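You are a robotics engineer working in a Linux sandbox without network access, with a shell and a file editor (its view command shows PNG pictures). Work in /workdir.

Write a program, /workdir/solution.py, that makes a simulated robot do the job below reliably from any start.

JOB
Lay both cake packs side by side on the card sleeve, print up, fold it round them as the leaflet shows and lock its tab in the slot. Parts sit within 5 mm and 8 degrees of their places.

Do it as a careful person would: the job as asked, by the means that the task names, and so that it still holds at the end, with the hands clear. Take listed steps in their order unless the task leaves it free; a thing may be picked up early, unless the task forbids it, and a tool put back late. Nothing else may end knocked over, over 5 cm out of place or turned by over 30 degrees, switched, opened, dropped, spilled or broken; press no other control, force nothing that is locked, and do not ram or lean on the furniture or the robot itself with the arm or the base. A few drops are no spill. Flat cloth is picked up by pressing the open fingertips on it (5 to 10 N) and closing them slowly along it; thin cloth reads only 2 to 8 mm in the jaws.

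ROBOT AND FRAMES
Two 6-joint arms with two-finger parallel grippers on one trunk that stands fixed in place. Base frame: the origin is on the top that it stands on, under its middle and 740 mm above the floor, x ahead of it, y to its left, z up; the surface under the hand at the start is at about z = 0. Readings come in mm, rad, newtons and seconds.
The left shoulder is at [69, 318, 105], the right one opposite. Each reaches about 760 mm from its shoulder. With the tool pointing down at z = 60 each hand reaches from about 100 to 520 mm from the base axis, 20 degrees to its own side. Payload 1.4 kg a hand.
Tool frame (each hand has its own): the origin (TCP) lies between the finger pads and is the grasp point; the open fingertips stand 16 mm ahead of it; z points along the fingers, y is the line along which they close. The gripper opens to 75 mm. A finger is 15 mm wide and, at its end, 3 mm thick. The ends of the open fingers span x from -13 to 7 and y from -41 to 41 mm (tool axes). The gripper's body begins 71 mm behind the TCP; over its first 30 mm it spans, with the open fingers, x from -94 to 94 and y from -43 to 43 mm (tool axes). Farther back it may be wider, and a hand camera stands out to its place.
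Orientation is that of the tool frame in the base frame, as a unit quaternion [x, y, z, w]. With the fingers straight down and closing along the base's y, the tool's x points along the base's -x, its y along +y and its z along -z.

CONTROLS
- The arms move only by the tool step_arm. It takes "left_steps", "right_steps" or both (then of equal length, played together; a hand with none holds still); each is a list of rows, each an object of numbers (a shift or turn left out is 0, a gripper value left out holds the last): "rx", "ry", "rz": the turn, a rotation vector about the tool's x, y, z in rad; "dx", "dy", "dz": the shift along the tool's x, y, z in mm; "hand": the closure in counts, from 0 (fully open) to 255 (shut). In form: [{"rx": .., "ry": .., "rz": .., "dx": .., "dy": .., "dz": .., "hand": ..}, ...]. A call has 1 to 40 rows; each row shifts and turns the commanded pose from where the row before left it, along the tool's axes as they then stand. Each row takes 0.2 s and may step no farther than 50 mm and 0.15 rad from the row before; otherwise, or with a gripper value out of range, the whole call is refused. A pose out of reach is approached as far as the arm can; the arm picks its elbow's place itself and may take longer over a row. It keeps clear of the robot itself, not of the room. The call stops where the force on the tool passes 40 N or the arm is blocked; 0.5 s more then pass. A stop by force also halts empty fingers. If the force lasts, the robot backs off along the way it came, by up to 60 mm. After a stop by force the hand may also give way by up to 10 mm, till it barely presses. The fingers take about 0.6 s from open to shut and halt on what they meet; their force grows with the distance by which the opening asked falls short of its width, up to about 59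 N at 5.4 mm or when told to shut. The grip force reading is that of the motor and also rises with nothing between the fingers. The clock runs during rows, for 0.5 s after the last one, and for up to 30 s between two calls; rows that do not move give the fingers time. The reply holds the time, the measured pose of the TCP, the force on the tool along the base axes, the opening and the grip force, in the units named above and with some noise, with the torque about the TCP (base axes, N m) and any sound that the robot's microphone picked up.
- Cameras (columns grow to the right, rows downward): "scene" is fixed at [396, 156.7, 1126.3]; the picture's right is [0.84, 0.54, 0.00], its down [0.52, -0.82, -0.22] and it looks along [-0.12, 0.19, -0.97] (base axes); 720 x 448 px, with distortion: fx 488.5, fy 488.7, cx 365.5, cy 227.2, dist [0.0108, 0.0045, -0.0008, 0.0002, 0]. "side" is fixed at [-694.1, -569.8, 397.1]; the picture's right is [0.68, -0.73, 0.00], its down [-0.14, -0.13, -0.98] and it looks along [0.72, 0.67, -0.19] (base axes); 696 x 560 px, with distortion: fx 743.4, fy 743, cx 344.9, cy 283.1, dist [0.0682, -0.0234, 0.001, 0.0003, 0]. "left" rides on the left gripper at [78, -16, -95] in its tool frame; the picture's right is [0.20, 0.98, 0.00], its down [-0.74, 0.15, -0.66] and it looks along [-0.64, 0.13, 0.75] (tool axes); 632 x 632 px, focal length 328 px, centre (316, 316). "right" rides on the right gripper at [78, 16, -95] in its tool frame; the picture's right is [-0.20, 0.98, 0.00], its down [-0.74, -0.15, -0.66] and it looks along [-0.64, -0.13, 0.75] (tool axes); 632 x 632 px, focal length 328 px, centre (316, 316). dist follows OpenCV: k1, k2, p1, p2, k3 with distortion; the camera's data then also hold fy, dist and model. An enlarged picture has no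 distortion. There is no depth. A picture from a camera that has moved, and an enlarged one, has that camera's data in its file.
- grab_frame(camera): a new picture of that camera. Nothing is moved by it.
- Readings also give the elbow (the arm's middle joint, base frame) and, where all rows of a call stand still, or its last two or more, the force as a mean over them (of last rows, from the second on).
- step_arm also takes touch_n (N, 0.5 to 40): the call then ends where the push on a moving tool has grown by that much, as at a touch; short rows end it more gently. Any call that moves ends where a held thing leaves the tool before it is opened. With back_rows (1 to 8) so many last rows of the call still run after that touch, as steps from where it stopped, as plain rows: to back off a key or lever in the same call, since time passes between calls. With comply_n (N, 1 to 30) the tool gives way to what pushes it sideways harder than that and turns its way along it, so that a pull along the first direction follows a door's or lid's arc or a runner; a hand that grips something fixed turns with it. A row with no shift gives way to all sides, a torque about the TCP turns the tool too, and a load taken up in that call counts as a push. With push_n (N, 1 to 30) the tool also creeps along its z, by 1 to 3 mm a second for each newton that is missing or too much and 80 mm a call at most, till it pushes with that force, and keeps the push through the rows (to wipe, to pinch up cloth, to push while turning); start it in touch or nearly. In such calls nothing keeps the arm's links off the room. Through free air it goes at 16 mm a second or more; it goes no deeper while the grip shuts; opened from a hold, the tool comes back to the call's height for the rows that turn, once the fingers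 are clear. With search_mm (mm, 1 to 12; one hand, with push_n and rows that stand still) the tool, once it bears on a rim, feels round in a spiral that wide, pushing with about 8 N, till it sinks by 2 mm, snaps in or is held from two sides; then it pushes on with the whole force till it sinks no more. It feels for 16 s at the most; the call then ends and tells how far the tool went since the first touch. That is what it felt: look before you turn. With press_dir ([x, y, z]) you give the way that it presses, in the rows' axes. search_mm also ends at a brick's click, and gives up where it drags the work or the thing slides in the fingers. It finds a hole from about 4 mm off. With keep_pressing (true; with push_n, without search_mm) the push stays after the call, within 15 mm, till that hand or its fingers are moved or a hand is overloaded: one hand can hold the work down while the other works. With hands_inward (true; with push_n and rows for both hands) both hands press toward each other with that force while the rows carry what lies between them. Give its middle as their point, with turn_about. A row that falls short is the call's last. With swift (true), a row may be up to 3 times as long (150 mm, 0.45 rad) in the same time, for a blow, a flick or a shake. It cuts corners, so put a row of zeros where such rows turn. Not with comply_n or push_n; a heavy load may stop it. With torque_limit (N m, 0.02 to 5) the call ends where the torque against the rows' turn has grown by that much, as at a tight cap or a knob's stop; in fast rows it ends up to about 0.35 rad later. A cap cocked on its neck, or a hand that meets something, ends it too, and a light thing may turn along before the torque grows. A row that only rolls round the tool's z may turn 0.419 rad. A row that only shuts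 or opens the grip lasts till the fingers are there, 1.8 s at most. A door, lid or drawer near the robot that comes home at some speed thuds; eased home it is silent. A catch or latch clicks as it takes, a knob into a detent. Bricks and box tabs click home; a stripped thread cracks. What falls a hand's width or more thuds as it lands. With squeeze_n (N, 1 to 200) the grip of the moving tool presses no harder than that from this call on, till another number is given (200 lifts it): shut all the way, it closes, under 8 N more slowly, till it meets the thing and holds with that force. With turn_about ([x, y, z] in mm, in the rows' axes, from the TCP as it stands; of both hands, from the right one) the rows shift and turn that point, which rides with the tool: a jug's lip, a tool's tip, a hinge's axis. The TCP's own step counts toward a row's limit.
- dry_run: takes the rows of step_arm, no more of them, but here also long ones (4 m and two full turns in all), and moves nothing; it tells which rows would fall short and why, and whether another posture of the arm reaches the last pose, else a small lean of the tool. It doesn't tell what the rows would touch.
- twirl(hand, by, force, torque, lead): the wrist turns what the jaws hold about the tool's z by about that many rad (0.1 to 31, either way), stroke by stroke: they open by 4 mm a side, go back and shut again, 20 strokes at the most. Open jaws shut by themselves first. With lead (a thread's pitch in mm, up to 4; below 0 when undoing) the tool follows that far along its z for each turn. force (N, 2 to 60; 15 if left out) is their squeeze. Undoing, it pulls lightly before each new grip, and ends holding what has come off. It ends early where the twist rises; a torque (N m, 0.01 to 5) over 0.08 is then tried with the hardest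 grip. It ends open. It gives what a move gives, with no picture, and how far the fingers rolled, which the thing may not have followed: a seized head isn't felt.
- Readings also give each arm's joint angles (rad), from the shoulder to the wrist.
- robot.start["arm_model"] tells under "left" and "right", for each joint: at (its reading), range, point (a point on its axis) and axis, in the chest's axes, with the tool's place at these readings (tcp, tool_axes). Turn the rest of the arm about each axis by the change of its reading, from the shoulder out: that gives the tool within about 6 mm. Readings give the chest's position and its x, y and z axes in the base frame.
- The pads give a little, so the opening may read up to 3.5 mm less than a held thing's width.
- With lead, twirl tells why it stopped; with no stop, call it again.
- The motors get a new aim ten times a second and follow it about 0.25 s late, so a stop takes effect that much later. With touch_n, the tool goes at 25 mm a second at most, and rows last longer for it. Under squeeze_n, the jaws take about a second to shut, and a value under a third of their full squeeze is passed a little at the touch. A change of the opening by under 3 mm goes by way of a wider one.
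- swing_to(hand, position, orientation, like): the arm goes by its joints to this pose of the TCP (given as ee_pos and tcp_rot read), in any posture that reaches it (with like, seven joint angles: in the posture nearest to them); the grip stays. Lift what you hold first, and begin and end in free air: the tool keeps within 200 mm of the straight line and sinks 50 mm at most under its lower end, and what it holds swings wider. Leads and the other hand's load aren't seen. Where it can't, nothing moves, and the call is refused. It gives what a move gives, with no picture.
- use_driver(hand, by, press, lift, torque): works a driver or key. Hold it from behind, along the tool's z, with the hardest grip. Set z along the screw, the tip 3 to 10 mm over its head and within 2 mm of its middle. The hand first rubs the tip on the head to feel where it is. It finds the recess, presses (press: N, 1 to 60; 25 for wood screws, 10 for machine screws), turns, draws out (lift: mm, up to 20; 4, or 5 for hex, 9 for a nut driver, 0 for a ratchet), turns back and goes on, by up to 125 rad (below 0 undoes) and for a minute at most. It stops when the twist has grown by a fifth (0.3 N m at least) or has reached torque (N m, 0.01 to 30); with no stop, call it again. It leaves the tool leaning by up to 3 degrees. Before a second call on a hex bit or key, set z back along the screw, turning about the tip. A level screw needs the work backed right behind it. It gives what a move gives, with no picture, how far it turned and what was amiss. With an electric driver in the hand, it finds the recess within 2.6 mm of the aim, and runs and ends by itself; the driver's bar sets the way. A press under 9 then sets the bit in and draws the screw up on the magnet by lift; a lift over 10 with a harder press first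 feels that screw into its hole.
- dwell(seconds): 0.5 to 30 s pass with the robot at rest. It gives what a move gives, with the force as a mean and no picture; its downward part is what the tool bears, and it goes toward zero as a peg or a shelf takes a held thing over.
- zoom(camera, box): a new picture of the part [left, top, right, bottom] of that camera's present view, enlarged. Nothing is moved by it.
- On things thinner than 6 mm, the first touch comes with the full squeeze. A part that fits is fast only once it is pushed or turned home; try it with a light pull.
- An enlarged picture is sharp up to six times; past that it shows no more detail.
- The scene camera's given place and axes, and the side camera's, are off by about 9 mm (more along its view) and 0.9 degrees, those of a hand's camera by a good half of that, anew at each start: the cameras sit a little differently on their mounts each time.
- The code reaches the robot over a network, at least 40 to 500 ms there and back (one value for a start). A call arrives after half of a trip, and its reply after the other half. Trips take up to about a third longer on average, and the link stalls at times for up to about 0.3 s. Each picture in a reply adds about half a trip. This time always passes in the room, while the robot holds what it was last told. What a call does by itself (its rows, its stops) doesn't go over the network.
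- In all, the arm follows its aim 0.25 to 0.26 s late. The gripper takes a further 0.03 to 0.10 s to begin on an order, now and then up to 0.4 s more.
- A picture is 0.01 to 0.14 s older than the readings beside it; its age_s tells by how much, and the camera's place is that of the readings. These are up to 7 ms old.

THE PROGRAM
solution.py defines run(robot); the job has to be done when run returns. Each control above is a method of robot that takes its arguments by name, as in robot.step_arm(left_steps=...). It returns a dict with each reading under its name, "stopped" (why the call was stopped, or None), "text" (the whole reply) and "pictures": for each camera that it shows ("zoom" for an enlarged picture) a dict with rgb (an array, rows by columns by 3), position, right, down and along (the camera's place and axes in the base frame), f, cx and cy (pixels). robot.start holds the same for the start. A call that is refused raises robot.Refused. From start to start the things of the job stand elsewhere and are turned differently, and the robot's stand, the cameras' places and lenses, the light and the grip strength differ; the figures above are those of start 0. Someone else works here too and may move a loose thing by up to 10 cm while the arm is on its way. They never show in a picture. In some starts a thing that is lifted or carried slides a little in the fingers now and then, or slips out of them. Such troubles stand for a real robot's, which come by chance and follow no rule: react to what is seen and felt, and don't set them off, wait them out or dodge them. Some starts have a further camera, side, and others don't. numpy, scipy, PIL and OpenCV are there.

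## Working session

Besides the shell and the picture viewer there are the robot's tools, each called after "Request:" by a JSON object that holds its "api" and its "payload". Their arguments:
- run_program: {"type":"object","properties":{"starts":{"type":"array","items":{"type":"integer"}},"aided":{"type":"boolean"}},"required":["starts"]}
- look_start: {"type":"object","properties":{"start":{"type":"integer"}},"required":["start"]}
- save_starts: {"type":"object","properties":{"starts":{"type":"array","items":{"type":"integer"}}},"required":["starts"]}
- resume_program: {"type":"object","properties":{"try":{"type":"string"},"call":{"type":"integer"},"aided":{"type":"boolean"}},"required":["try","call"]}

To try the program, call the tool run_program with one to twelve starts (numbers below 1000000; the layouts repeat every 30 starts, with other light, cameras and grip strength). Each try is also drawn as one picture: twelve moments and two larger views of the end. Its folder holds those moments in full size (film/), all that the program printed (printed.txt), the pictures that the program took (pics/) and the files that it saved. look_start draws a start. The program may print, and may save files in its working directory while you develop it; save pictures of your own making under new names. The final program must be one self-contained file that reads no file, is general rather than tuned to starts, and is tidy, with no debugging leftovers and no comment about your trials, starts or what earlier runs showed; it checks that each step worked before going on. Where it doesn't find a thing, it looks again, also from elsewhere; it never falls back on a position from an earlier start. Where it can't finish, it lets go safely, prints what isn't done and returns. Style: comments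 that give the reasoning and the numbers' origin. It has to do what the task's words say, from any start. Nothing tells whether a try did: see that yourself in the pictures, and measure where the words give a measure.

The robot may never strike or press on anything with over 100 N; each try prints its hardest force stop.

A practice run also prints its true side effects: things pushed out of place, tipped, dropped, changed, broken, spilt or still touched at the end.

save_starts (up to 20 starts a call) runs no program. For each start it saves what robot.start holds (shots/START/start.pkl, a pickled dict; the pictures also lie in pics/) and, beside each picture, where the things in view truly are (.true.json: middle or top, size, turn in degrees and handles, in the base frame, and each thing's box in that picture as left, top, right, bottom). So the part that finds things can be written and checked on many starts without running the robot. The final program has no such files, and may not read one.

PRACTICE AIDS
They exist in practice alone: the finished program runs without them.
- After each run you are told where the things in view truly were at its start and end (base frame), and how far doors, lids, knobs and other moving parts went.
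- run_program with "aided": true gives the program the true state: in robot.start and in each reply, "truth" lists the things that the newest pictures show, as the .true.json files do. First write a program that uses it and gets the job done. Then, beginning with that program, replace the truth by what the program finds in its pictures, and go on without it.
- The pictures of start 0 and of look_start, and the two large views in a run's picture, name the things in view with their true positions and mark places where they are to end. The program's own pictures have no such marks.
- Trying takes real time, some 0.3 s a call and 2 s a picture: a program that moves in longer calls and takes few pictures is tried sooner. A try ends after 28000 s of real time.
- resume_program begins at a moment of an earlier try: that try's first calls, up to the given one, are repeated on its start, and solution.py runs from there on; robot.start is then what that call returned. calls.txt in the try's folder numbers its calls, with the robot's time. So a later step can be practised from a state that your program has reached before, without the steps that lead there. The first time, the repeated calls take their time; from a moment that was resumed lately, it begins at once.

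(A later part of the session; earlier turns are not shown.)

```bash
cd /workdir; cat src/e_motion.py src/f_cell.py
```

```text
# ---------------------------------------------------------------------------- moving the arm

def pose_read(reply, name):
    T = shift(*reply[name + '_ee_pos'])
    T[:3, :3] = Rotation.from_quat(reply[name + '_tcp_rot']).as_matrix()
    return T


ARM_NAMES = {1: 'left', -1: 'right'}


class Arm:
    """Drives one arm so that its joints come to read what is asked for.

    Friction leaves each joint short of its command, and weight pulls it down. Both are
    learnt from the moves through free air and added to the commands.
    """

    def __init__(self, robot, side, weight_torques):
        self.robot, self.side, self.name = robot, side, ARM_NAMES[side]
        self.weight_torques = weight_torques
        self.clicked = False
        self.take(robot.start)
        self.aim = links(self.q, side)[-1]          # the commanded pose that rows start from
        self.goal, self.heading, self.trim = self.q, np.zeros(6), np.zeros(6)
        # The sums of a ridge regression for each joint, on heading, weight and a constant.
        self.squares, self.products = np.array([np.diag([0.2, 1.0, 0.5])] * 6), np.zeros((6, 3))

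    def take(self, reply):
        self.q = joints_for(pose_read(reply, self.name), self.side)
        self.width, self.angles = reply[self.name + '_grip_width'], reply[self.name + '_joint angles']
        self.clicked |= 'click' in reply['text']

    def causes(self):
        return np.stack([self.heading, self.weight_torques(self.goal), np.ones(6)], -1)

    def lead(self):
        """How far the command has to be ahead of the goal."""
        return (np.linalg.solve(self.squares, self.products[..., None])[..., 0] * self.causes()).sum(-1)

    def learn(self):
        causes, lag = self.causes(), joints_for(self.aim, self.side) - self.q
        if np.abs(lag).max() < 0.1:
            self.squares = self.squares + causes[:, :, None] * causes[:, None]
            self.products = self.products + causes * lag[:, None]

    def head_for(self, q, change, least, force=(0, 0, 0)):
        """The rows that take the command on to this goal."""
        self.heading = np.where(np.abs(change) > least, np.sign(change), self.heading)
        self.goal, rows = q, []
        command = links(q + self.lead() + self.trim + bearing(q, self.side, force), self.side)[-1]
        for T in straight(self.aim, command, 45, 0.14):
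            step = vector_of(inv(self.aim) @ T).tolist()
            rows.append(dict(zip(('dx', 'dy', 'dz', 'rx', 'ry', 'rz'), step)))
            self.aim = T
        return rows

    def restate(self):
        """Give the command anew, in full: a row that is cut short leaves it somewhere else."""
        with suppress(self.robot.Refused):
            self.take(self.robot.swing_to(
                hand=self.name, position=self.aim[:3, 3].tolist(), like=self.angles,
                orientation=Rotation.from_matrix(self.aim[:3, :3]).as_quat().tolist()))

    def send(self, rows, **options):
        for first in range(0, len(rows), 40):
            reply = self.robot.step_arm(**{self.name + '_steps': rows[first:first + 40]}, **options)
            self.take(reply)
            short = [line for line in reply['text'].splitlines() if 'out of reach' in line]
            if reply['stopped'] or short:
                self.goal, self.trim = self.q, np.zeros(6)
                self.aim = links(self.q + self.lead(), self.side)[-1]
                self.restate()
                raise Setback(reply['stopped'] or short[0])

    @staticmethod
    def closure(width):
        return int(np.clip(round(255 * (1 - width / OPEN)), 0, 255))

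    def follow(self, path, width=None, force=(0, 0, 0), **options):
        """Go through these postures, one to a row, with these openings and pushing so hard."""
        if not (slack(path) > -0.05).all():
            raise Setback('the hand cannot reach that far')
        rows = []
        for q, opening, push in zip(path, np.broadcast_to(width, len(path)),
                                    np.broadcast_to(force, (len(path), 3))):
            hand = {} if opening is None else {'hand': self.closure(opening)}
            rows += [{**row, **hand} for row in self.head_for(q, q - self.goal, 4e-4, push)]
        self.send(rows, **options)

    def grip(self, width, squeeze=200):
        self.send([{'hand': self.closure(width)}, {}], squeeze_n=squeeze)

    def miss(self):
        """How far (mm) the fingertips are from their goal."""
        tips = placed(links(np.array([self.q, self.goal]), self.side)[-1], FINGERTIPS)
        return norm(tips[0] - tips[1], axis=-1).max()

    def settle(self, within=1.2):
        """Trim the command till the hand is there. Only for a hand that touches nothing."""
        for _ in range(3):
            miss, trim, error = self.miss(), self.trim, self.goal - self.q
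            if miss < within:
                break
            self.trim = trim + 0.9 * error
            self.send(self.head_for(self.goal, error, 3e-3))
            # A hand that comes no nearer is touching something after all.
            if self.miss() > max(0.8 * miss, 6):
                self.trim = trim
                self.send(self.head_for(self.goal, error, 3e-3))
                raise Setback('the hand is held back')


# ---------------------------------------------------------------------- looking and moving

SLEEVE, PACKS = 0, (1, 2)
NAMES = 'the sleeve', 'a pack', 'a pack'


class Cell:
    """The robot with what it knows: how it looks at things and gets from place to place."""

    def __init__(self, robot):
        self.robot = robot
        scene = self.scene_picture(robot.start['pictures']['scene'])
        self.leaflet, share = find_leaflet(scene, scene.given)
        if share < 0.3:
            raise Setback('the leaflet is not to be seen')
        # The arm on whose side most of the green and yellow lies does the job.
        cells = on_table(grid(np.arange(-400, 700, 6), np.arange(-800, 800, 6)))
        coloured = scene.mask.any(0) & ~leaflet_blot(scene, scene.given, self.leaflet)
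        cells = cells[scene.at(coloured, scene.pixels(scene.given, cells))]
        if not len(cells):
            raise Setback('nothing lies on the table')
        self.standing = np.median(cells[:, :2], 0)
        side = 1 if self.standing[Y] > 0 else -1
        self.idle = joints_for(pose_read(robot.start, ARM_NAMES[-side]), -side)
        azimuth = np.arctan2(*(self.standing - arm_base(side))[::-1])
        self.belief = Belief(side, np.array([-side * azimuth, 0.5, 1.7, 0.8, np.pi / 2, 0]))
        self.arm = Arm(robot, side, self.belief.weight_torques)
        self.lens = Picture(robot.start['pictures'][self.arm.name])
        self.mount = inv(pose_read(robot.start, self.arm.name)) @ self.lens.given
        self.scenes, self.lost, self.margin = [scene], {SLEEVE, *PACKS}, 40
        self.guesses = []       # the hinge angles that the card may have, till it is seen again
        self.measure_room()

    @staticmethod
    def scene_picture(data):
        picture = Picture(data)
        picture.mount, picture.joints = None, None
        return picture.sort_colours(picture.given, on_table(grid(range(-200, 300, 12), range(-300, 300, 12))))

    def measure_room(self):
        """Find leaflet and table anew, with the scene camera's pose as it is now known."""
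        camera = self.belief.camera(self.scenes[0])
        self.leaflet = max((find_leaflet(picture, camera, self.leaflet) for picture in self.scenes[:3]),
                           key=lambda found: found[1])[0]
        # Packs and sleeve can fence off a part of the table, so it is sought beyond the packs too.
        beside = [placed(self.belief.things()[pack], on_table(grid([-65, 65], [-58, 58])))[:, :2]
                  for pack in set(PACKS) - self.lost]
        table = Table(self.scenes[:3], camera, self.leaflet, np.vstack([self.standing, *beside]))
        self.room = Room(self.belief, self.leaflet, table, self.idle)

    # ---- moving

    def tool(self):
        return self.belief.tool(self.arm.q)

    def boxes(self, things):
        boxes = zip(self.belief.boxes(self.arm.q), BOX_HALF, BOX_THING)
        return [(T, half) for T, half, thing in boxes if thing in things]

    def obstacles(self):
        maybe = [box for folds in self.guesses
                 for box in zip(self.belief.things()[SLEEVE] @ panel_frames(folds)[2:], BOX_HALF[2:])]
        # A lost pack may stand anywhere on the table.
        table = shift(z=PACK[Z] * bool(self.lost & set(PACKS))) @ TABLE_BOX[0], TABLE_BOX[1]
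        return [table] + maybe + self.boxes({SLEEVE, *PACKS} - self.lost - {self.belief.held})

    def load(self):
        return self.belief.things()[self.belief.held] if self.belief.held else None

    def travel(self, q, width=None):
        """Go round all obstacles to this posture, and take up this opening on the way."""
        arm = self.arm
        path = self.room.route(arm.goal, q, self.margin, arm.width if width is None else width,
                               self.obstacles(), self.load())
        self.belief.leave(norm(q - arm.goal))
        arm.trim = np.zeros(6)
        arm.follow(path, width)
        if arm.miss() > 3.5:
            arm.restate()
        arm.learn()
        if arm.miss() > 25:
            raise Setback('the hand did not get there')

    def travel_to(self, tool, width=None):
        q = self.belief.readings_for(tool)
        if not slack(q) > 0:
            raise Setback('the hand cannot reach that far')
        self.travel(q, width)

    def glide(self, tools, width=None, **options):
        start = self.arm.goal
        self.arm.follow(self.belief.readings_for(np.asarray(tools)), width, **options)
        self.belief.leave(norm(self.arm.goal - start))

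    def go(self, tool, step=12.0, width=None, **options):
        """Go straight to this pose."""
        self.glide(straight(self.belief.tool(self.arm.goal), tool, step, 0.008 * step), width, **options)

    def rise(self, mm, step=12.0, width=None):
        self.go(shift(z=mm) @ self.belief.tool(self.arm.goal), step, width)

    def press(self, tool, newtons):
        """Bear down on what lies at about this pose. Returns the pose at which the hand rests."""
        self.go(shift(z=5) @ tool)
        self.arm.settle(1.5)
        self.glide(shift(z=[2, 0, 0, 0]) @ tool, force=np.outer([0, 0, 0.5, 1], DOWN * newtons))
        # Asking for the pose that it has come to relaxes the wrist, so both fingers bear alike.
        self.glide([self.tool()], force=DOWN * newtons)
        return self.tool()

    # ---- looking

    def hand_picture(self):
        reply = self.robot.grab_frame(camera=self.arm.name)
        self.arm.clicked |= 'click' in reply['text']
        picture = Picture(reply['pictures'][self.arm.name])
        picture.mount = self.mount
        picture.joints = joints_for(picture.given @ inv(self.mount), self.arm.side)
        camera = self.belief.camera(picture)
        cells = camera[:2, 3] + grid(range(-400, 400, 12), range(-400, 400, 12))
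        picture.sort_colours(camera, on_table(cells[self.room.table.inside(cells).min(-1) > 20]))
        mount = self.mount @ pose(self.belief.x[Belief.AT['mount']])
        picture.blind = (leaflet_blot(picture, camera, self.leaflet)
                         | gripper_blot(picture, mount, self.arm.width))
        return picture

    def glance(self, things=(SLEEVE, *PACKS)):
        """Look from where the hand is. Returns the things that showed well."""
        picture = self.hand_picture()
        if self.arm.width > OPEN - 1:
            self.belief.see_fingertips(picture)
        things = [thing for thing in things if thing not in self.lost]
        if self.guesses:
            self.belief.choose_folds(picture, things, self.guesses)
        shown, self.doubted = self.belief.see(picture, things)
        if SLEEVE in shown:
            self.guesses = []
        return shown

    def viewpoint(self, points, unlike=()):
        """A nearby posture from which the hand's camera sees these points, other than `unlike`."""
        room, lens, middle = self.room, self.lens, points.mean(0)
        lens.light = lens.rgb[..., 0]
        hidden = gripper_blot(lens, self.mount, OPEN)
        boxes = self.obstacles()

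        def score(q):
            camera = room.frames(q)[-1] @ self.mount
            uv = lens.pixels(camera, points)
            ray = camera[:, :3, 3] - middle
            distance = norm(ray, axis=-1)
            sight = middle + ray[:, None] * np.array([[0.25], [0.5], [0.75]])
            merit = (16 * (lens.shows(uv, 25) & ~lens.at(hidden, uv)).mean(-1)
                     + 2 * (ray * -camera[:, :3, Z]).sum(-1) / distance
                     + 5 * np.minimum(ray[:, Z] / distance, 0.75) - distance / 120
                     - 5 * (leaflet_distance(sight, self.leaflet).min(-1) < 30)
                     - 0.7 * norm(q - self.arm.goal, axis=-1)
                     - np.maximum(max(self.margin + 5, 28) - room.clearance(q, OPEN, boxes), 0) / 3)
            for before in unlike:
                merit += 2.5 * np.minimum(norm((q - before)[:, 3:], axis=-1), 1.2)
            return merit
        return search(score, self.arm.goal, 0.5, 60, 80)[0]

    def outline(self, things):
        return np.concatenate([placed(T, CORNERS * half) for T, half in self.boxes(things)])

    def look(self, things):
        """Measure these things with the hand's camera; those that don't show are searched for."""
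        tried, wanted = [], set(things)
        for _ in range(5):
            self.find()
            self.travel(self.viewpoint(self.outline(wanted), tried), OPEN)
            tried.append(self.arm.goal)
            wanted -= self.glance()
            if not wanted:
                return
            if len(tried) > 1:
                self.lost |= wanted & self.doubted
        raise Setback(f'{NAMES[min(wanted)]} cannot be made out')

    def step_aside(self, points):
        """Lift the arm out of the scene camera's view of these points."""
        scene, boxes = self.scenes[0], self.obstacles()
        spots = scene.pixels(scene.given, points)

        def score(q):
            P = self.room.balls(q, OPEN)[0]
            apart = norm(scene.pixels(scene.given, P[:, :15, None]) - spots, axis=-1).min(1)
            return (np.minimum(apart, 70).mean(-1) / 8 - 0.5 * norm(q - self.arm.goal, axis=-1)
                    - np.maximum(130 - P[..., Z].min(-1), 0) / 10
                    - np.maximum(self.margin + 25 - self.room.clearance(q, OPEN, boxes), 0) / 2)
        self.travel(search(score, self.arm.goal, 0.6, 30, 64)[0], OPEN)

    def pick_out(self, picture, camera):
        """Search a picture for the lost things. Returns hints at those still lost."""
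        ignored = softened(leaflet_blot(picture, camera, self.leaflet)) > 0.05
        hints = []
        for thing in sorted(self.lost):
            if thing == SLEEVE and self.guesses:
                continue
            if thing == SLEEVE:
                middle, share = find_oblong(picture, camera, GREEN, [np.ptp(SLEEVE_ENDS), CARD_WIDTH, CARD], ignored)
                ends = spot_of(flat(middle) @ turn(Z, np.array([0, np.pi])) @ shift(-SLEEVE_MIDDLE))
                slots = [slot_showing(picture, camera, end) for end in ends]
                spot, found = ends[np.argmax(slots)], share > 0.6 and abs(slots[0] - slots[1]) > 0.05
            else:
                for other in set(PACKS) - self.lost:
                    ignored = ignored | (softened(picture.blot(camera, self.outline([other]))) > 0.1)
                spot, share = find_oblong(picture, camera, YELLOW, PACK, ignored)
                found = share > 0.55
            if found:
                self.lost.remove(thing)
                self.belief.put(thing, flat(spot), [25, 25, 0, 0, 0, 0.12])
                self.belief.see(picture, [thing])
            elif share > 0.1:
                hints.append(spot)
        if self.lost == {SLEEVE} and self.guesses:
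            # A creased sleeve is no plain oblong, but it lies under the packs.
            first, second = self.belief.spots()[1:]
            under = flat(np.r_[(first + second)[:2] / 2, first[2]]) @ turn(Z, rad([-90, 90]))
            ways = under @ shift(-PACK_PLACES.mean())
            tails = picture.pixels(camera, placed(ways, grid([75, 100, 125], [-20, 20], [20, 70])))
            self.belief.put(SLEEVE, ways[picture.at(picture.mask[GREEN], tails).mean(-1).argmax()],
                            [6, 6, 0, 0, 0, 0.06])
            self.lost.clear()
        return hints

    def find(self):
        """Find the lost things: with the scene camera and the arm aside, or with the hand's."""
        hiding, tried, hints = [], [], []
        unseen = on_table(self.room.base + grid(range(-540, 600, 60), range(-540, 600, 60)))
        unseen = unseen[(self.room.table.inside(unseen).min(-1) > 0)
                        & (leaflet_distance(unseen, self.leaflet) > 30)]
        for attempt in range(10):
            if not self.lost:
                return
            if attempt in (0, 2, 6) or not len(unseen):
                hiding.append(self.room.balls(self.arm.q, OPEN)[0][:15])
                self.step_aside(np.concatenate(hiding + [on_table(np.tile(self.standing, (15, 1)))]))
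                picture = self.scene_picture(self.robot.grab_frame(camera='scene')['pictures']['scene'])
                picture.joints = self.arm.q
                picture.blind = leaflet_blot(picture, self.belief.camera(picture), self.leaflet)
                self.scenes.append(picture)
                if len(self.scenes) == 2:
                    self.measure_room()
            else:
                # Glare can wash a pack out altogether, so the table is also searched without a hint.
                spot = unseen[norm(unseen[:, :2] - self.standing, axis=-1).argmin()]
                spot = hints[0] if hints and attempt % 2 else spot
                round_it = placed(flat(spot), on_table(grid([-150, 50, 250], [-80, 80])))
                self.travel(self.viewpoint(round_it, tried), OPEN)
                tried.append(self.arm.goal)
                picture = self.hand_picture()
                uv = picture.pixels(self.belief.camera(picture), unseen)
                shown = picture.shows(uv, 60) & ~picture.at(picture.blind, uv)
                unseen = unseen[~shown & (norm(unseen[:, :2] - spot[:2], axis=-1) > 90)]
            hints = self.pick_out(picture, self.belief.camera(picture)) or hints
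        if self.lost:
            raise Setback(f'{NAMES[min(self.lost)]} is not to be found')

    def survey(self):
        """Find everything, and calibrate the arm on views with the wrist in different postures."""
        self.find()
        tried = []
        for things in ((SLEEVE, *PACKS), (SLEEVE,), PACKS, (SLEEVE,)):
            self.travel(self.viewpoint(self.outline(things), tried), OPEN)
            tried.append(self.arm.goal)
            self.glance()
        self.belief.pin_world()
        self.measure_room()
        self.margin = 14
```

```bash
cd /workdir; diff bak/src_2215/d_plans.py src/d_plans.py; sed -n '/def crease/,/def move_tips/p' bak/src_2215/g_job.py; cat dev/hook.py dev/res.py dev/ed.py dev/ph.py dev/lk.sh
```

```text
25,29c25,33
< # A hinge springs back to about half of its sharpest crease. So the tab wall's hinge is first
< # bent far past square; then the side wall is stood up and the top begun.
< CREASING = [(5, 5, 70), (6, 6, 100), (6, 6, 141), (10, 10, 100), (30, 25, 75), (50, 35, 60),
<             (60, 40, 55), (70, 45, 45), (78, 50, 35), (85, 55, 25), (65, 45, 50), (42, 30, 62)]
< CURLED_FOLDS = rad([40.0, 26.0, 66.0])
---
> # A hinge springs back to about half of its sharpest crease. So the side wall is first stood up
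> # and the top begun; then the tab wall is turned over. These are the three hinges' angles,
> # whose sum is the hand's lean: 165 degrees at the most.
> CREASING = [(30, 28, 65), (48, 42, 62), (62, 49, 52), (74, 53, 38), (85, 55, 25), (60, 45, 58),
>             (40, 28, 88), (20, 12, 113), (1, 1, 135)]
> # The outer finger alone presses it on, nearly flat: the wall's angle, the lean and the opening.
> FLATTENING = [(135, 135, 2), (150, 100, 26), (163, 100, 26), (120, 100, 26)]
> CREASED_TAB = 79.0
> RELEASING = [(0, 0, 105), (14, 10, 92), (26, 20, 85), (38, 28, CREASED_TAB)]
31,32c35,37
< # Side wall and top as the fingertip pushes them over, and the hand's lean.
< PUSHING_OVER = [(40, 26, 50), (54, 40, 60), (66, 53, 68), (74, 67, 73), (80, 80, 76), (84, 88, 76)]
---
> # Side wall and top as a fingertip, this far from their hinge, pushes them over, and the hand's
> # lean. These are near the angles that their springs give them, so the fingertip doesn't slip.
> PUSHED_AT, PUSHING_OVER = 63.0, [(76, 60, 70), (85, 71, 74), (90.5, 81, 76)]
41a47,50
> def flattening(tab, lean, width, tilt, camera):
>     return hand_at(*on_panel((0, 0, tab), 3, PINCH_DEPTH)[:2], lean, tilt, camera, finger=width / 2)
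> 
> 
44,45c53,54
<     poses = [hand_at(*on_panel((side, top, 0), 2, 68)[:2], lean, tilt, camera)
<              for side, top, lean in PUSHING_OVER[::2]]
---
>     poses = [hand_at(*on_panel((side, top, 0), 2, PUSHED_AT)[:2], lean, tilt, camera)
>              for side, top, lean in [(38, 26, 49)] + PUSHING_OVER[::2]]
53a63
>     poses += [flattening(*FLATTENING[2], tilt, camera)]
    def crease(self):
        """Pinch the tab wall and bend the hinges so far that the card stays curled."""
        if self.curled():
            return
        folds = np.degrees(self.belief.folds())
        tilt = pinch_tilt(self.camera_side(), self.arm.side)
        lean = max(folds.sum(), PINCH_LEAN)

        def astride(along):
            # Opened by 26 mm, with the lower fingertip no nearer to the table than 3 mm.
            x, z, _ = on_panel(folds, 3, along)
            return self.hand_at(x, max(z, 3 + 13 * np.cos(rad(lean))), lean, tilt)

        def pinching(angles):
            return self.hand_at(*on_panel(angles, 3, PINCH_DEPTH), tilt)

        self.travel_to(shift(z=25) @ astride(62), 26)
        self.creased = True
        self.go(astride(62))
        # The hand's errors are other ones in this slanting posture, so it looks once more.
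        self.glance([SLEEVE])
        self.debug(('astride', 62))
        folds = np.degrees(self.belief.folds())
        self.go(astride(45), 6)
        self.arm.settle()
        self.go(astride(18), 8)
        self.debug(('astride', 18))
        # Jaws that shut askew on card that lies on the table jerk it from under the packs.
        # So the lower finger first lifts the wall, till that lies along the pads.
        low, folds = folds + [0, 0, lean - folds.sum()], np.maximum(folds, [18, 14, 0])
        self.go(pinching(low), 3, width=14)
        self.glide([pinching(row) for row in between([low, folds], [1.5, 1.5, 3])])
        self.arm.grip(0, squeeze=15)
        # Card reads 1.1 to 1.4 mm in the jaws, and nothing reads 0.
        pinched = 0.5 < self.arm.width < 4
        self.debug(('pinched', 0))
        for goal in CREASING:
            if not 0.5 < self.arm.width < 4:
                break
            self.glide([pinching(row) for row in between([folds, goal], [2.5, 3, 6])])
            folds = np.array(goal, float)
        self.belief.bend(rad(folds), 8)
        self.debug(('creased', 0))
        self.arm.grip(30 if pinched else 20)
        self.go(self.hand_at(*on_panel(folds, 3, 75), tilt), 8)
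        self.disturb(9, 4)
        self.see_folds(RESTING_FOLDS[:4])
        if not self.curled():
            raise Setback('the card does not stay curled')

    def move_tips(self, top, outer, tilt):


# ======================= dev hooks
import pickle, time as _time, traceback
np.set_printoptions(precision=1, suppress=True, linewidth=220)
TRUTH = {}
_print = print; _log = open('log.txt', 'w'); _T0 = _time.time()
def print(*a, **k):
    _print(*a, file=_log, flush=True)
    if a and isinstance(a[0], str) and a[0].startswith(('Setback', 'Not done', 'Giving', 'Both', 'Trace', 'END')): _print(*[str(x)[:110] if a[0][0] == 'S' else x for x in a])
LOG = []; FORCES = []; RESUME = None
class Spy:
    def __init__(s, robot):
        s._r = robot; s.start = robot.start; s.Refused = robot.Refused; s.n = 0; s.note(robot.start)
    def note(s, r):
        s.last = r
        for t in r.get('truth') or []:
            if t['name'] != 'cake pack': TRUTH[t['name']] = t
        P = [t for t in r.get('truth') or [] if t['name'] == 'cake pack']
        if r.get('truth'): TRUTH['packs'] = P
        return r
    def __getattr__(s, k):
        def call(**kw):
            s.n += 1
            r = s.note(getattr(s._r, k)(**kw))
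            if k == 'step_arm' and CELL:
                a = CELL[0].arm; FORCES.append((s.n, a.side, joints_for(pose_read(r, a.name), a.side), joints_for(a.aim, a.side), r[a.name + '_contact_force'], r[a.name + '_torque']))
            for l in r['text'].split('\n'):
                if l.startswith('heard'): print('   ', s.n, l)
            return r
        return call
def _sp(t): return np.r_[t['centre'][:2], rad(t['yaw'])]
def truth_line(B=None):
    if 'card sleeve' not in TRUTH: return ''
    S = flat(_sp(TRUTH['card sleeve'])); o = f"T{np.r_[S[:2,3], TRUTH['card sleeve']['yaw']].round().astype(int)}"
    if TRUTH['card sleeve']['tilt']: o += f" tilt{TRUTH['card sleeve']['tilt']}"
    o += ' f' + str([round(TRUTH.get('card sleeve ' + k, {}).get('now', -99)) for k in ('side wall', 'top panel', 'tab wall')])
    for t in TRUTH.get('packs', []):
        e = spot_of(inv(S) @ flat(_sp(t))); o += f" P({e[0]:.1f},{e[1]:.1f},{t['centre'][2]:.0f}/{np.degrees(e[2])%180:.0f}" + (f" tilt{t['tilt']}" if t['tilt'] else '') + ')'
    return o
def belief_line(c):
    B = c.belief; th = B.things()
    if B.held: th[B.held] = c.tool() @ th[B.held]
    s = spot_of(th[0]); o = f"B{np.r_[s[:2], np.degrees(s[2])].round().astype(int)} f{np.degrees(B.folds()).round().astype(int)}"
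    for T in th[1:]:
        e = spot_of(inv(th[0]) @ T); o += f" P({e[0]:.1f},{e[1]:.1f},{T[2,3]+20:.0f}/{np.degrees(e[2])%180:.0f})"
    return o
def overlay(B, p):
    im = p.rgb[..., ::-1].astype('B').copy(); im[p.blind, 2] = 120
    try:
        o = Outline(p, B.camera(p), B.boxes(p.joints), (0, 1, 2), p.blind); uv = B.predict(p, o, B.x); out, h = o.measure(p, uv, 3)
        for a, b, c in zip(uv, out, h): cv2.circle(im, tuple(np.int32(a + .5)), 1, (255, 0, 0) if c and not abs(b) < 2.4 else (0, 255, 0) if abs(b) < 2.4 else (0, 0, 255), -1)
    except Exception as e: print('overlay', e)
    return im
CELL = []
_see = Belief.see; _fit = Belief.fit; _depth = [0]
def fit(B, p, things):
    r = _fit(B, p, things); B._last = r[2], r[3]; return r
def see(B, p, things=(0, 1, 2)):
    if _depth[0]: return _see(B, p, things)
    c = CELL[0]; t0 = _time.process_time(); before = B.tool(c.arm.q); rel0 = inv(before) @ B.things()[0]
    state = pickle.dumps(B.__dict__)
    _depth[0] = 1
    try: r = _see(B, p, things)
    finally: _depth[0] = 0
    n = c.robot.n; jump = (inv(B.things()[0]) @ B.tool(c.arm.q) - inv(rel0))[:3, 3]
    print(f"{n} see {'scene' if p.mount is None else 'hand'} {list(things)} ok{sorted(r[0])} no{sorted(r[1])} {B._last[0]}/{B._last[1]} {_time.process_time()-t0:.1f}s jump{jump} {belief_line(c)}\n        {truth_line()}")
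    cv2.imwrite(f'ov{n:03d}.jpg', overlay(B, p))
    pickle.dump(dict(B=pickle.loads(state), things=things, p={k: (v.astype('B') if k == 'rgb' else v) for k, v in p.__dict__.items() if k in ('rgb', 'given', 'focal', 'centre', 'distortion', 'size', 'mount', 'joints')}, blind=np.packbits(p.blind), truth=dict(TRUTH)), open(f'see{n:03d}.pkl', 'wb'))
    return r
Belief.see = see; Belief.fit = fit
_learn = Arm.learn
def learn(a):
    LOG.append((a.goal.copy(), a.heading.copy(), joints_for(a.aim, a.side) - a.q, a.weight_torques(a.goal)))
    print(a.robot.n, 'travel miss %.1f' % a.miss(), 'lag', (joints_for(a.aim, a.side) - a.q) * 1e3, 'head', a.heading.astype(int), 'err', (a.goal - a.q) * 1e3)
    _learn(a)
Arm.learn = learn
_mr = Cell.measure_room
def mr(c):
    CELL[:] = [c]; _mr(c)
    print('room leaflet', c.leaflet[:2], np.degrees(c.leaflet[2]).round(), 'edges', c.room.table.inside(c.room.base), 'offsets', np.degrees(c.belief.x[:6]), 'shift', c.belief.x[Belief.AT['shift']], 'true leaflet', spot_of(flat(_sp(TRUTH['twin pack leaflet'])) @ shift(0, -96))[:2] if 'twin pack leaflet' in TRUTH else '')
Cell.measure_room = mr

def tips_line(c):
    P = placed(inv(c.sleeve()) @ c.tool(), [[0, s * c.arm.width / 2, TIP] for s in (-1, 1)]); P = P[np.argsort(P[:, 0] + .3 * P[:, 2])]
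    return f"B{P[0]} A{P[1]} w{c.arm.width} miss{c.arm.miss():.1f} F{c.robot.last.get(c.arm.name + '_contact_force')}"
def true_tab():
    try: return (panel_frames(rad([TRUTH['card sleeve ' + k]['now'] for k in ('side wall', 'top panel', 'tab wall')]))[3] @ shift(23.5))[[0, 2], 3]
    except KeyError: return ''
def debug(c, tag):
    if tag[0] in ('astride', 'pinched', 'creased') and tag[1] != 62 and TRUTH: c.robot.grab_frame(camera=c.arm.name)
    if tag[0] == 'stroke': tag = f"stroke {tag[1] * [1, 1, 57.3]} read {tag[2] * [1, 1, 57.3]} true {spot_of(inv(BEFORE[0]) @ flat(_sp(TRUTH['card sleeve']))) * [1, 1, 57.3] if BEFORE else ''} N{tag[3]} way{tag[4]}"
    elif tag[0] == 'square' and TRUTH: c.robot.grab_frame(camera='scene'); tag = f'square {np.array(tag[1:])} true {true_tab()}'
    elif tag[0] in ('tab', 'missed'): tag = f'{tag[0]} {np.array(tag[1:])} true {true_tab()}'
    print(c.robot.n, 'dbg', tag, tips_line(c), truth_line())
BEFORE = []
_press = Cell.press
def press(c, *a):
    r = _press(c, *a); BEFORE[:] = [flat(_sp(TRUTH['card sleeve']))] if 'card sleeve' in TRUTH else []; return r
Cell.press = press
Job.debug = debug
class Pk(pickle.Pickler):
    def persistent_id(s, o):
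        if isinstance(o, Spy): return 'robot'
        if isinstance(o, type) and globals().get(o.__name__) is o and o.__name__ in 'Job Cell Arm Belief Room Table Slides Picture'.split(): return o.__name__
    def reducer_override(s, o):
        if isinstance(o, (Job, Arm, Belief, Room, Table, Slides, Picture)):
            d = dict(o.__dict__)
            if isinstance(o, Job): d['scenes'] = d['scenes'][:2]
            return copyreg._reconstructor, (type(o), object, None), d
        return NotImplemented
import copyreg, gzip
def checkpoint(c, name):
    with gzip.open(f'ck{c.robot.n:03d}_{name}.pkl', 'wb', compresslevel=1) as f: Pk(f).dump(c)
def restore(fn, robot):
    u = pickle.Unpickler(gzip.open(fn)); u.persistent_load = lambda k: robot if k == 'robot' else globals()[k]
    return u.load()
def traced(cls, name, show=lambda c, a, r: ''):
    f = getattr(cls, name)
    def g(c, *a, **k):
        if name in ('bring_sleeve', 'lay_packs', 'snug_packs', 'lock', 'tuck_in', 'push_over', 'curl'): checkpoint(c, name)
        print(f"{c.robot.n} > {name} [{_time.time()-_T0:.0f}s]"); r = f(c, *a, **k); print(c.robot.n, '<', name, show(c, a, r)); return r
    setattr(cls, name, g)
for _n in 'bring_sleeve slide drag_out pick_up release lay_packs snug_packs crease lock push_over tuck_in let_go find see_folds'.split():
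    if _n != 'find': traced(Job, _n, lambda c, a, r: tips_line(c) + ' ' + truth_line())
traced(Cell, 'press', lambda c, a, r: f'sunk {r[2,3]-a[0][2,3]:.1f} ' + tips_line(c))
_restate = Arm.restate
def restate(a):
    m = a.miss(); _restate(a); print(a.robot.n, f'restate {m:.1f} -> {a.miss():.1f}')
Arm.restate = restate
_settle = Arm.settle
def settle(a, within=1.2):
    m = a.miss(); n = a.robot.n; _settle(a, within); print(a.robot.n, f'settle {m:.1f} -> {a.miss():.1f} in {a.robot.n-n}')
Arm.settle = settle
_plan = Slides.plan
def plan(S, sleeve, packs):
    path, aside = _plan(S, sleeve, packs); f, cam = S.room.folding_room(path[[0, -1]])
    print('plan', path[0, :2], np.degrees(path[0, 2]).round(), '->', path[-1, :2], np.degrees(path[-1, 2]).round(), 'room', f, 'cam', cam[1], 'len %.0f' % S.apart(path[1:], path[:-1]).sum(), 'aside', aside)
    return path, aside
Slides.plan = plan
_run = run
def run(robot):
    robot = Spy(robot)
    try:
        if RESUME:
            job = restore(RESUME[0], robot); robot.n = int(RESUME[0].split('/ck')[1][:3]); CELL[:] = [job]
            RESUME[1](job)
        else: _run(robot)
    except Exception: print(traceback.format_exc())
    print('END', robot.n, 'calls', f'{_time.time()-_T0:.0f}s', truth_line(), '|', belief_line(CELL[0]))
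    pickle.dump((LOG, FORCES), open('lag.pkl', 'wb'))
def rest(job):
    for s in (Job.lock, Job.retire): job.persist(s)
RESUME = (CK, rest)
def sub(fn,*pairs):
    fn='/workdir/'+fn; s=open(fn).read()
    for a,b in pairs:
        if isinstance(a,tuple):
            i=s.index(a[0]); j=s.index(a[1],i) if a[1] else len(s); s=s[:i]+b+s[j:]
        else:
            assert s.count(a)==1,(fn,a,s.count(a)); s=s.replace(a,b)
    open(fn,'w').write(s)
import sys,re
for d in sys.argv[1:]:
    L=open(d+'/log.txt').read().split('\n'); out=[]
    for l in L:
        tag=None
        for k,t in (('< lay_packs','lay'),('< snug_packs','snug'),("'pinched', 0)",'pin'),('< crease','cre'),('< curl','curl'),('square [0]','over'),('square [1]','open'),('dbg tab','t'),('< tuck_in','in'),('END','end')):
            if k in l: tag=t
        m=re.search(r'T\[[^\]]*\]( tilt\d+)? f\[([^\]]*)\]([^|]*)',l)
        if tag and m:
            p=sorted(float(x) for x in re.findall(r'P\((-?[\d.]+),',m.group(3)))
            s=' '.join('%.0f'%x for x in p)+('' if tag in('lay','snug','ast','pin') else ' /'+(m.group(2).replace(' ','') if tag in('curl','end') else m.group(2).split(',')[2 if tag=='cre' else 0].strip()))
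            if not (tag=='t' and out and out[-1]=='t:'+s): out.append(tag+':'+s)
    print(d[-7:],' | '.join(out))
cat $(ls -d runs/*_start$1 | tail -1)/log.txt | grep "dbg\|< crease\|< curl\|< lock\|< tuck\|click\|Setback" | grep -v "astride\|'creased" | cut -c1-220 | sed 's/miss[0-9.]* //; s/F[^T]* T\[[^]]*\]//; s/,22\/[0-9]*//g'
```

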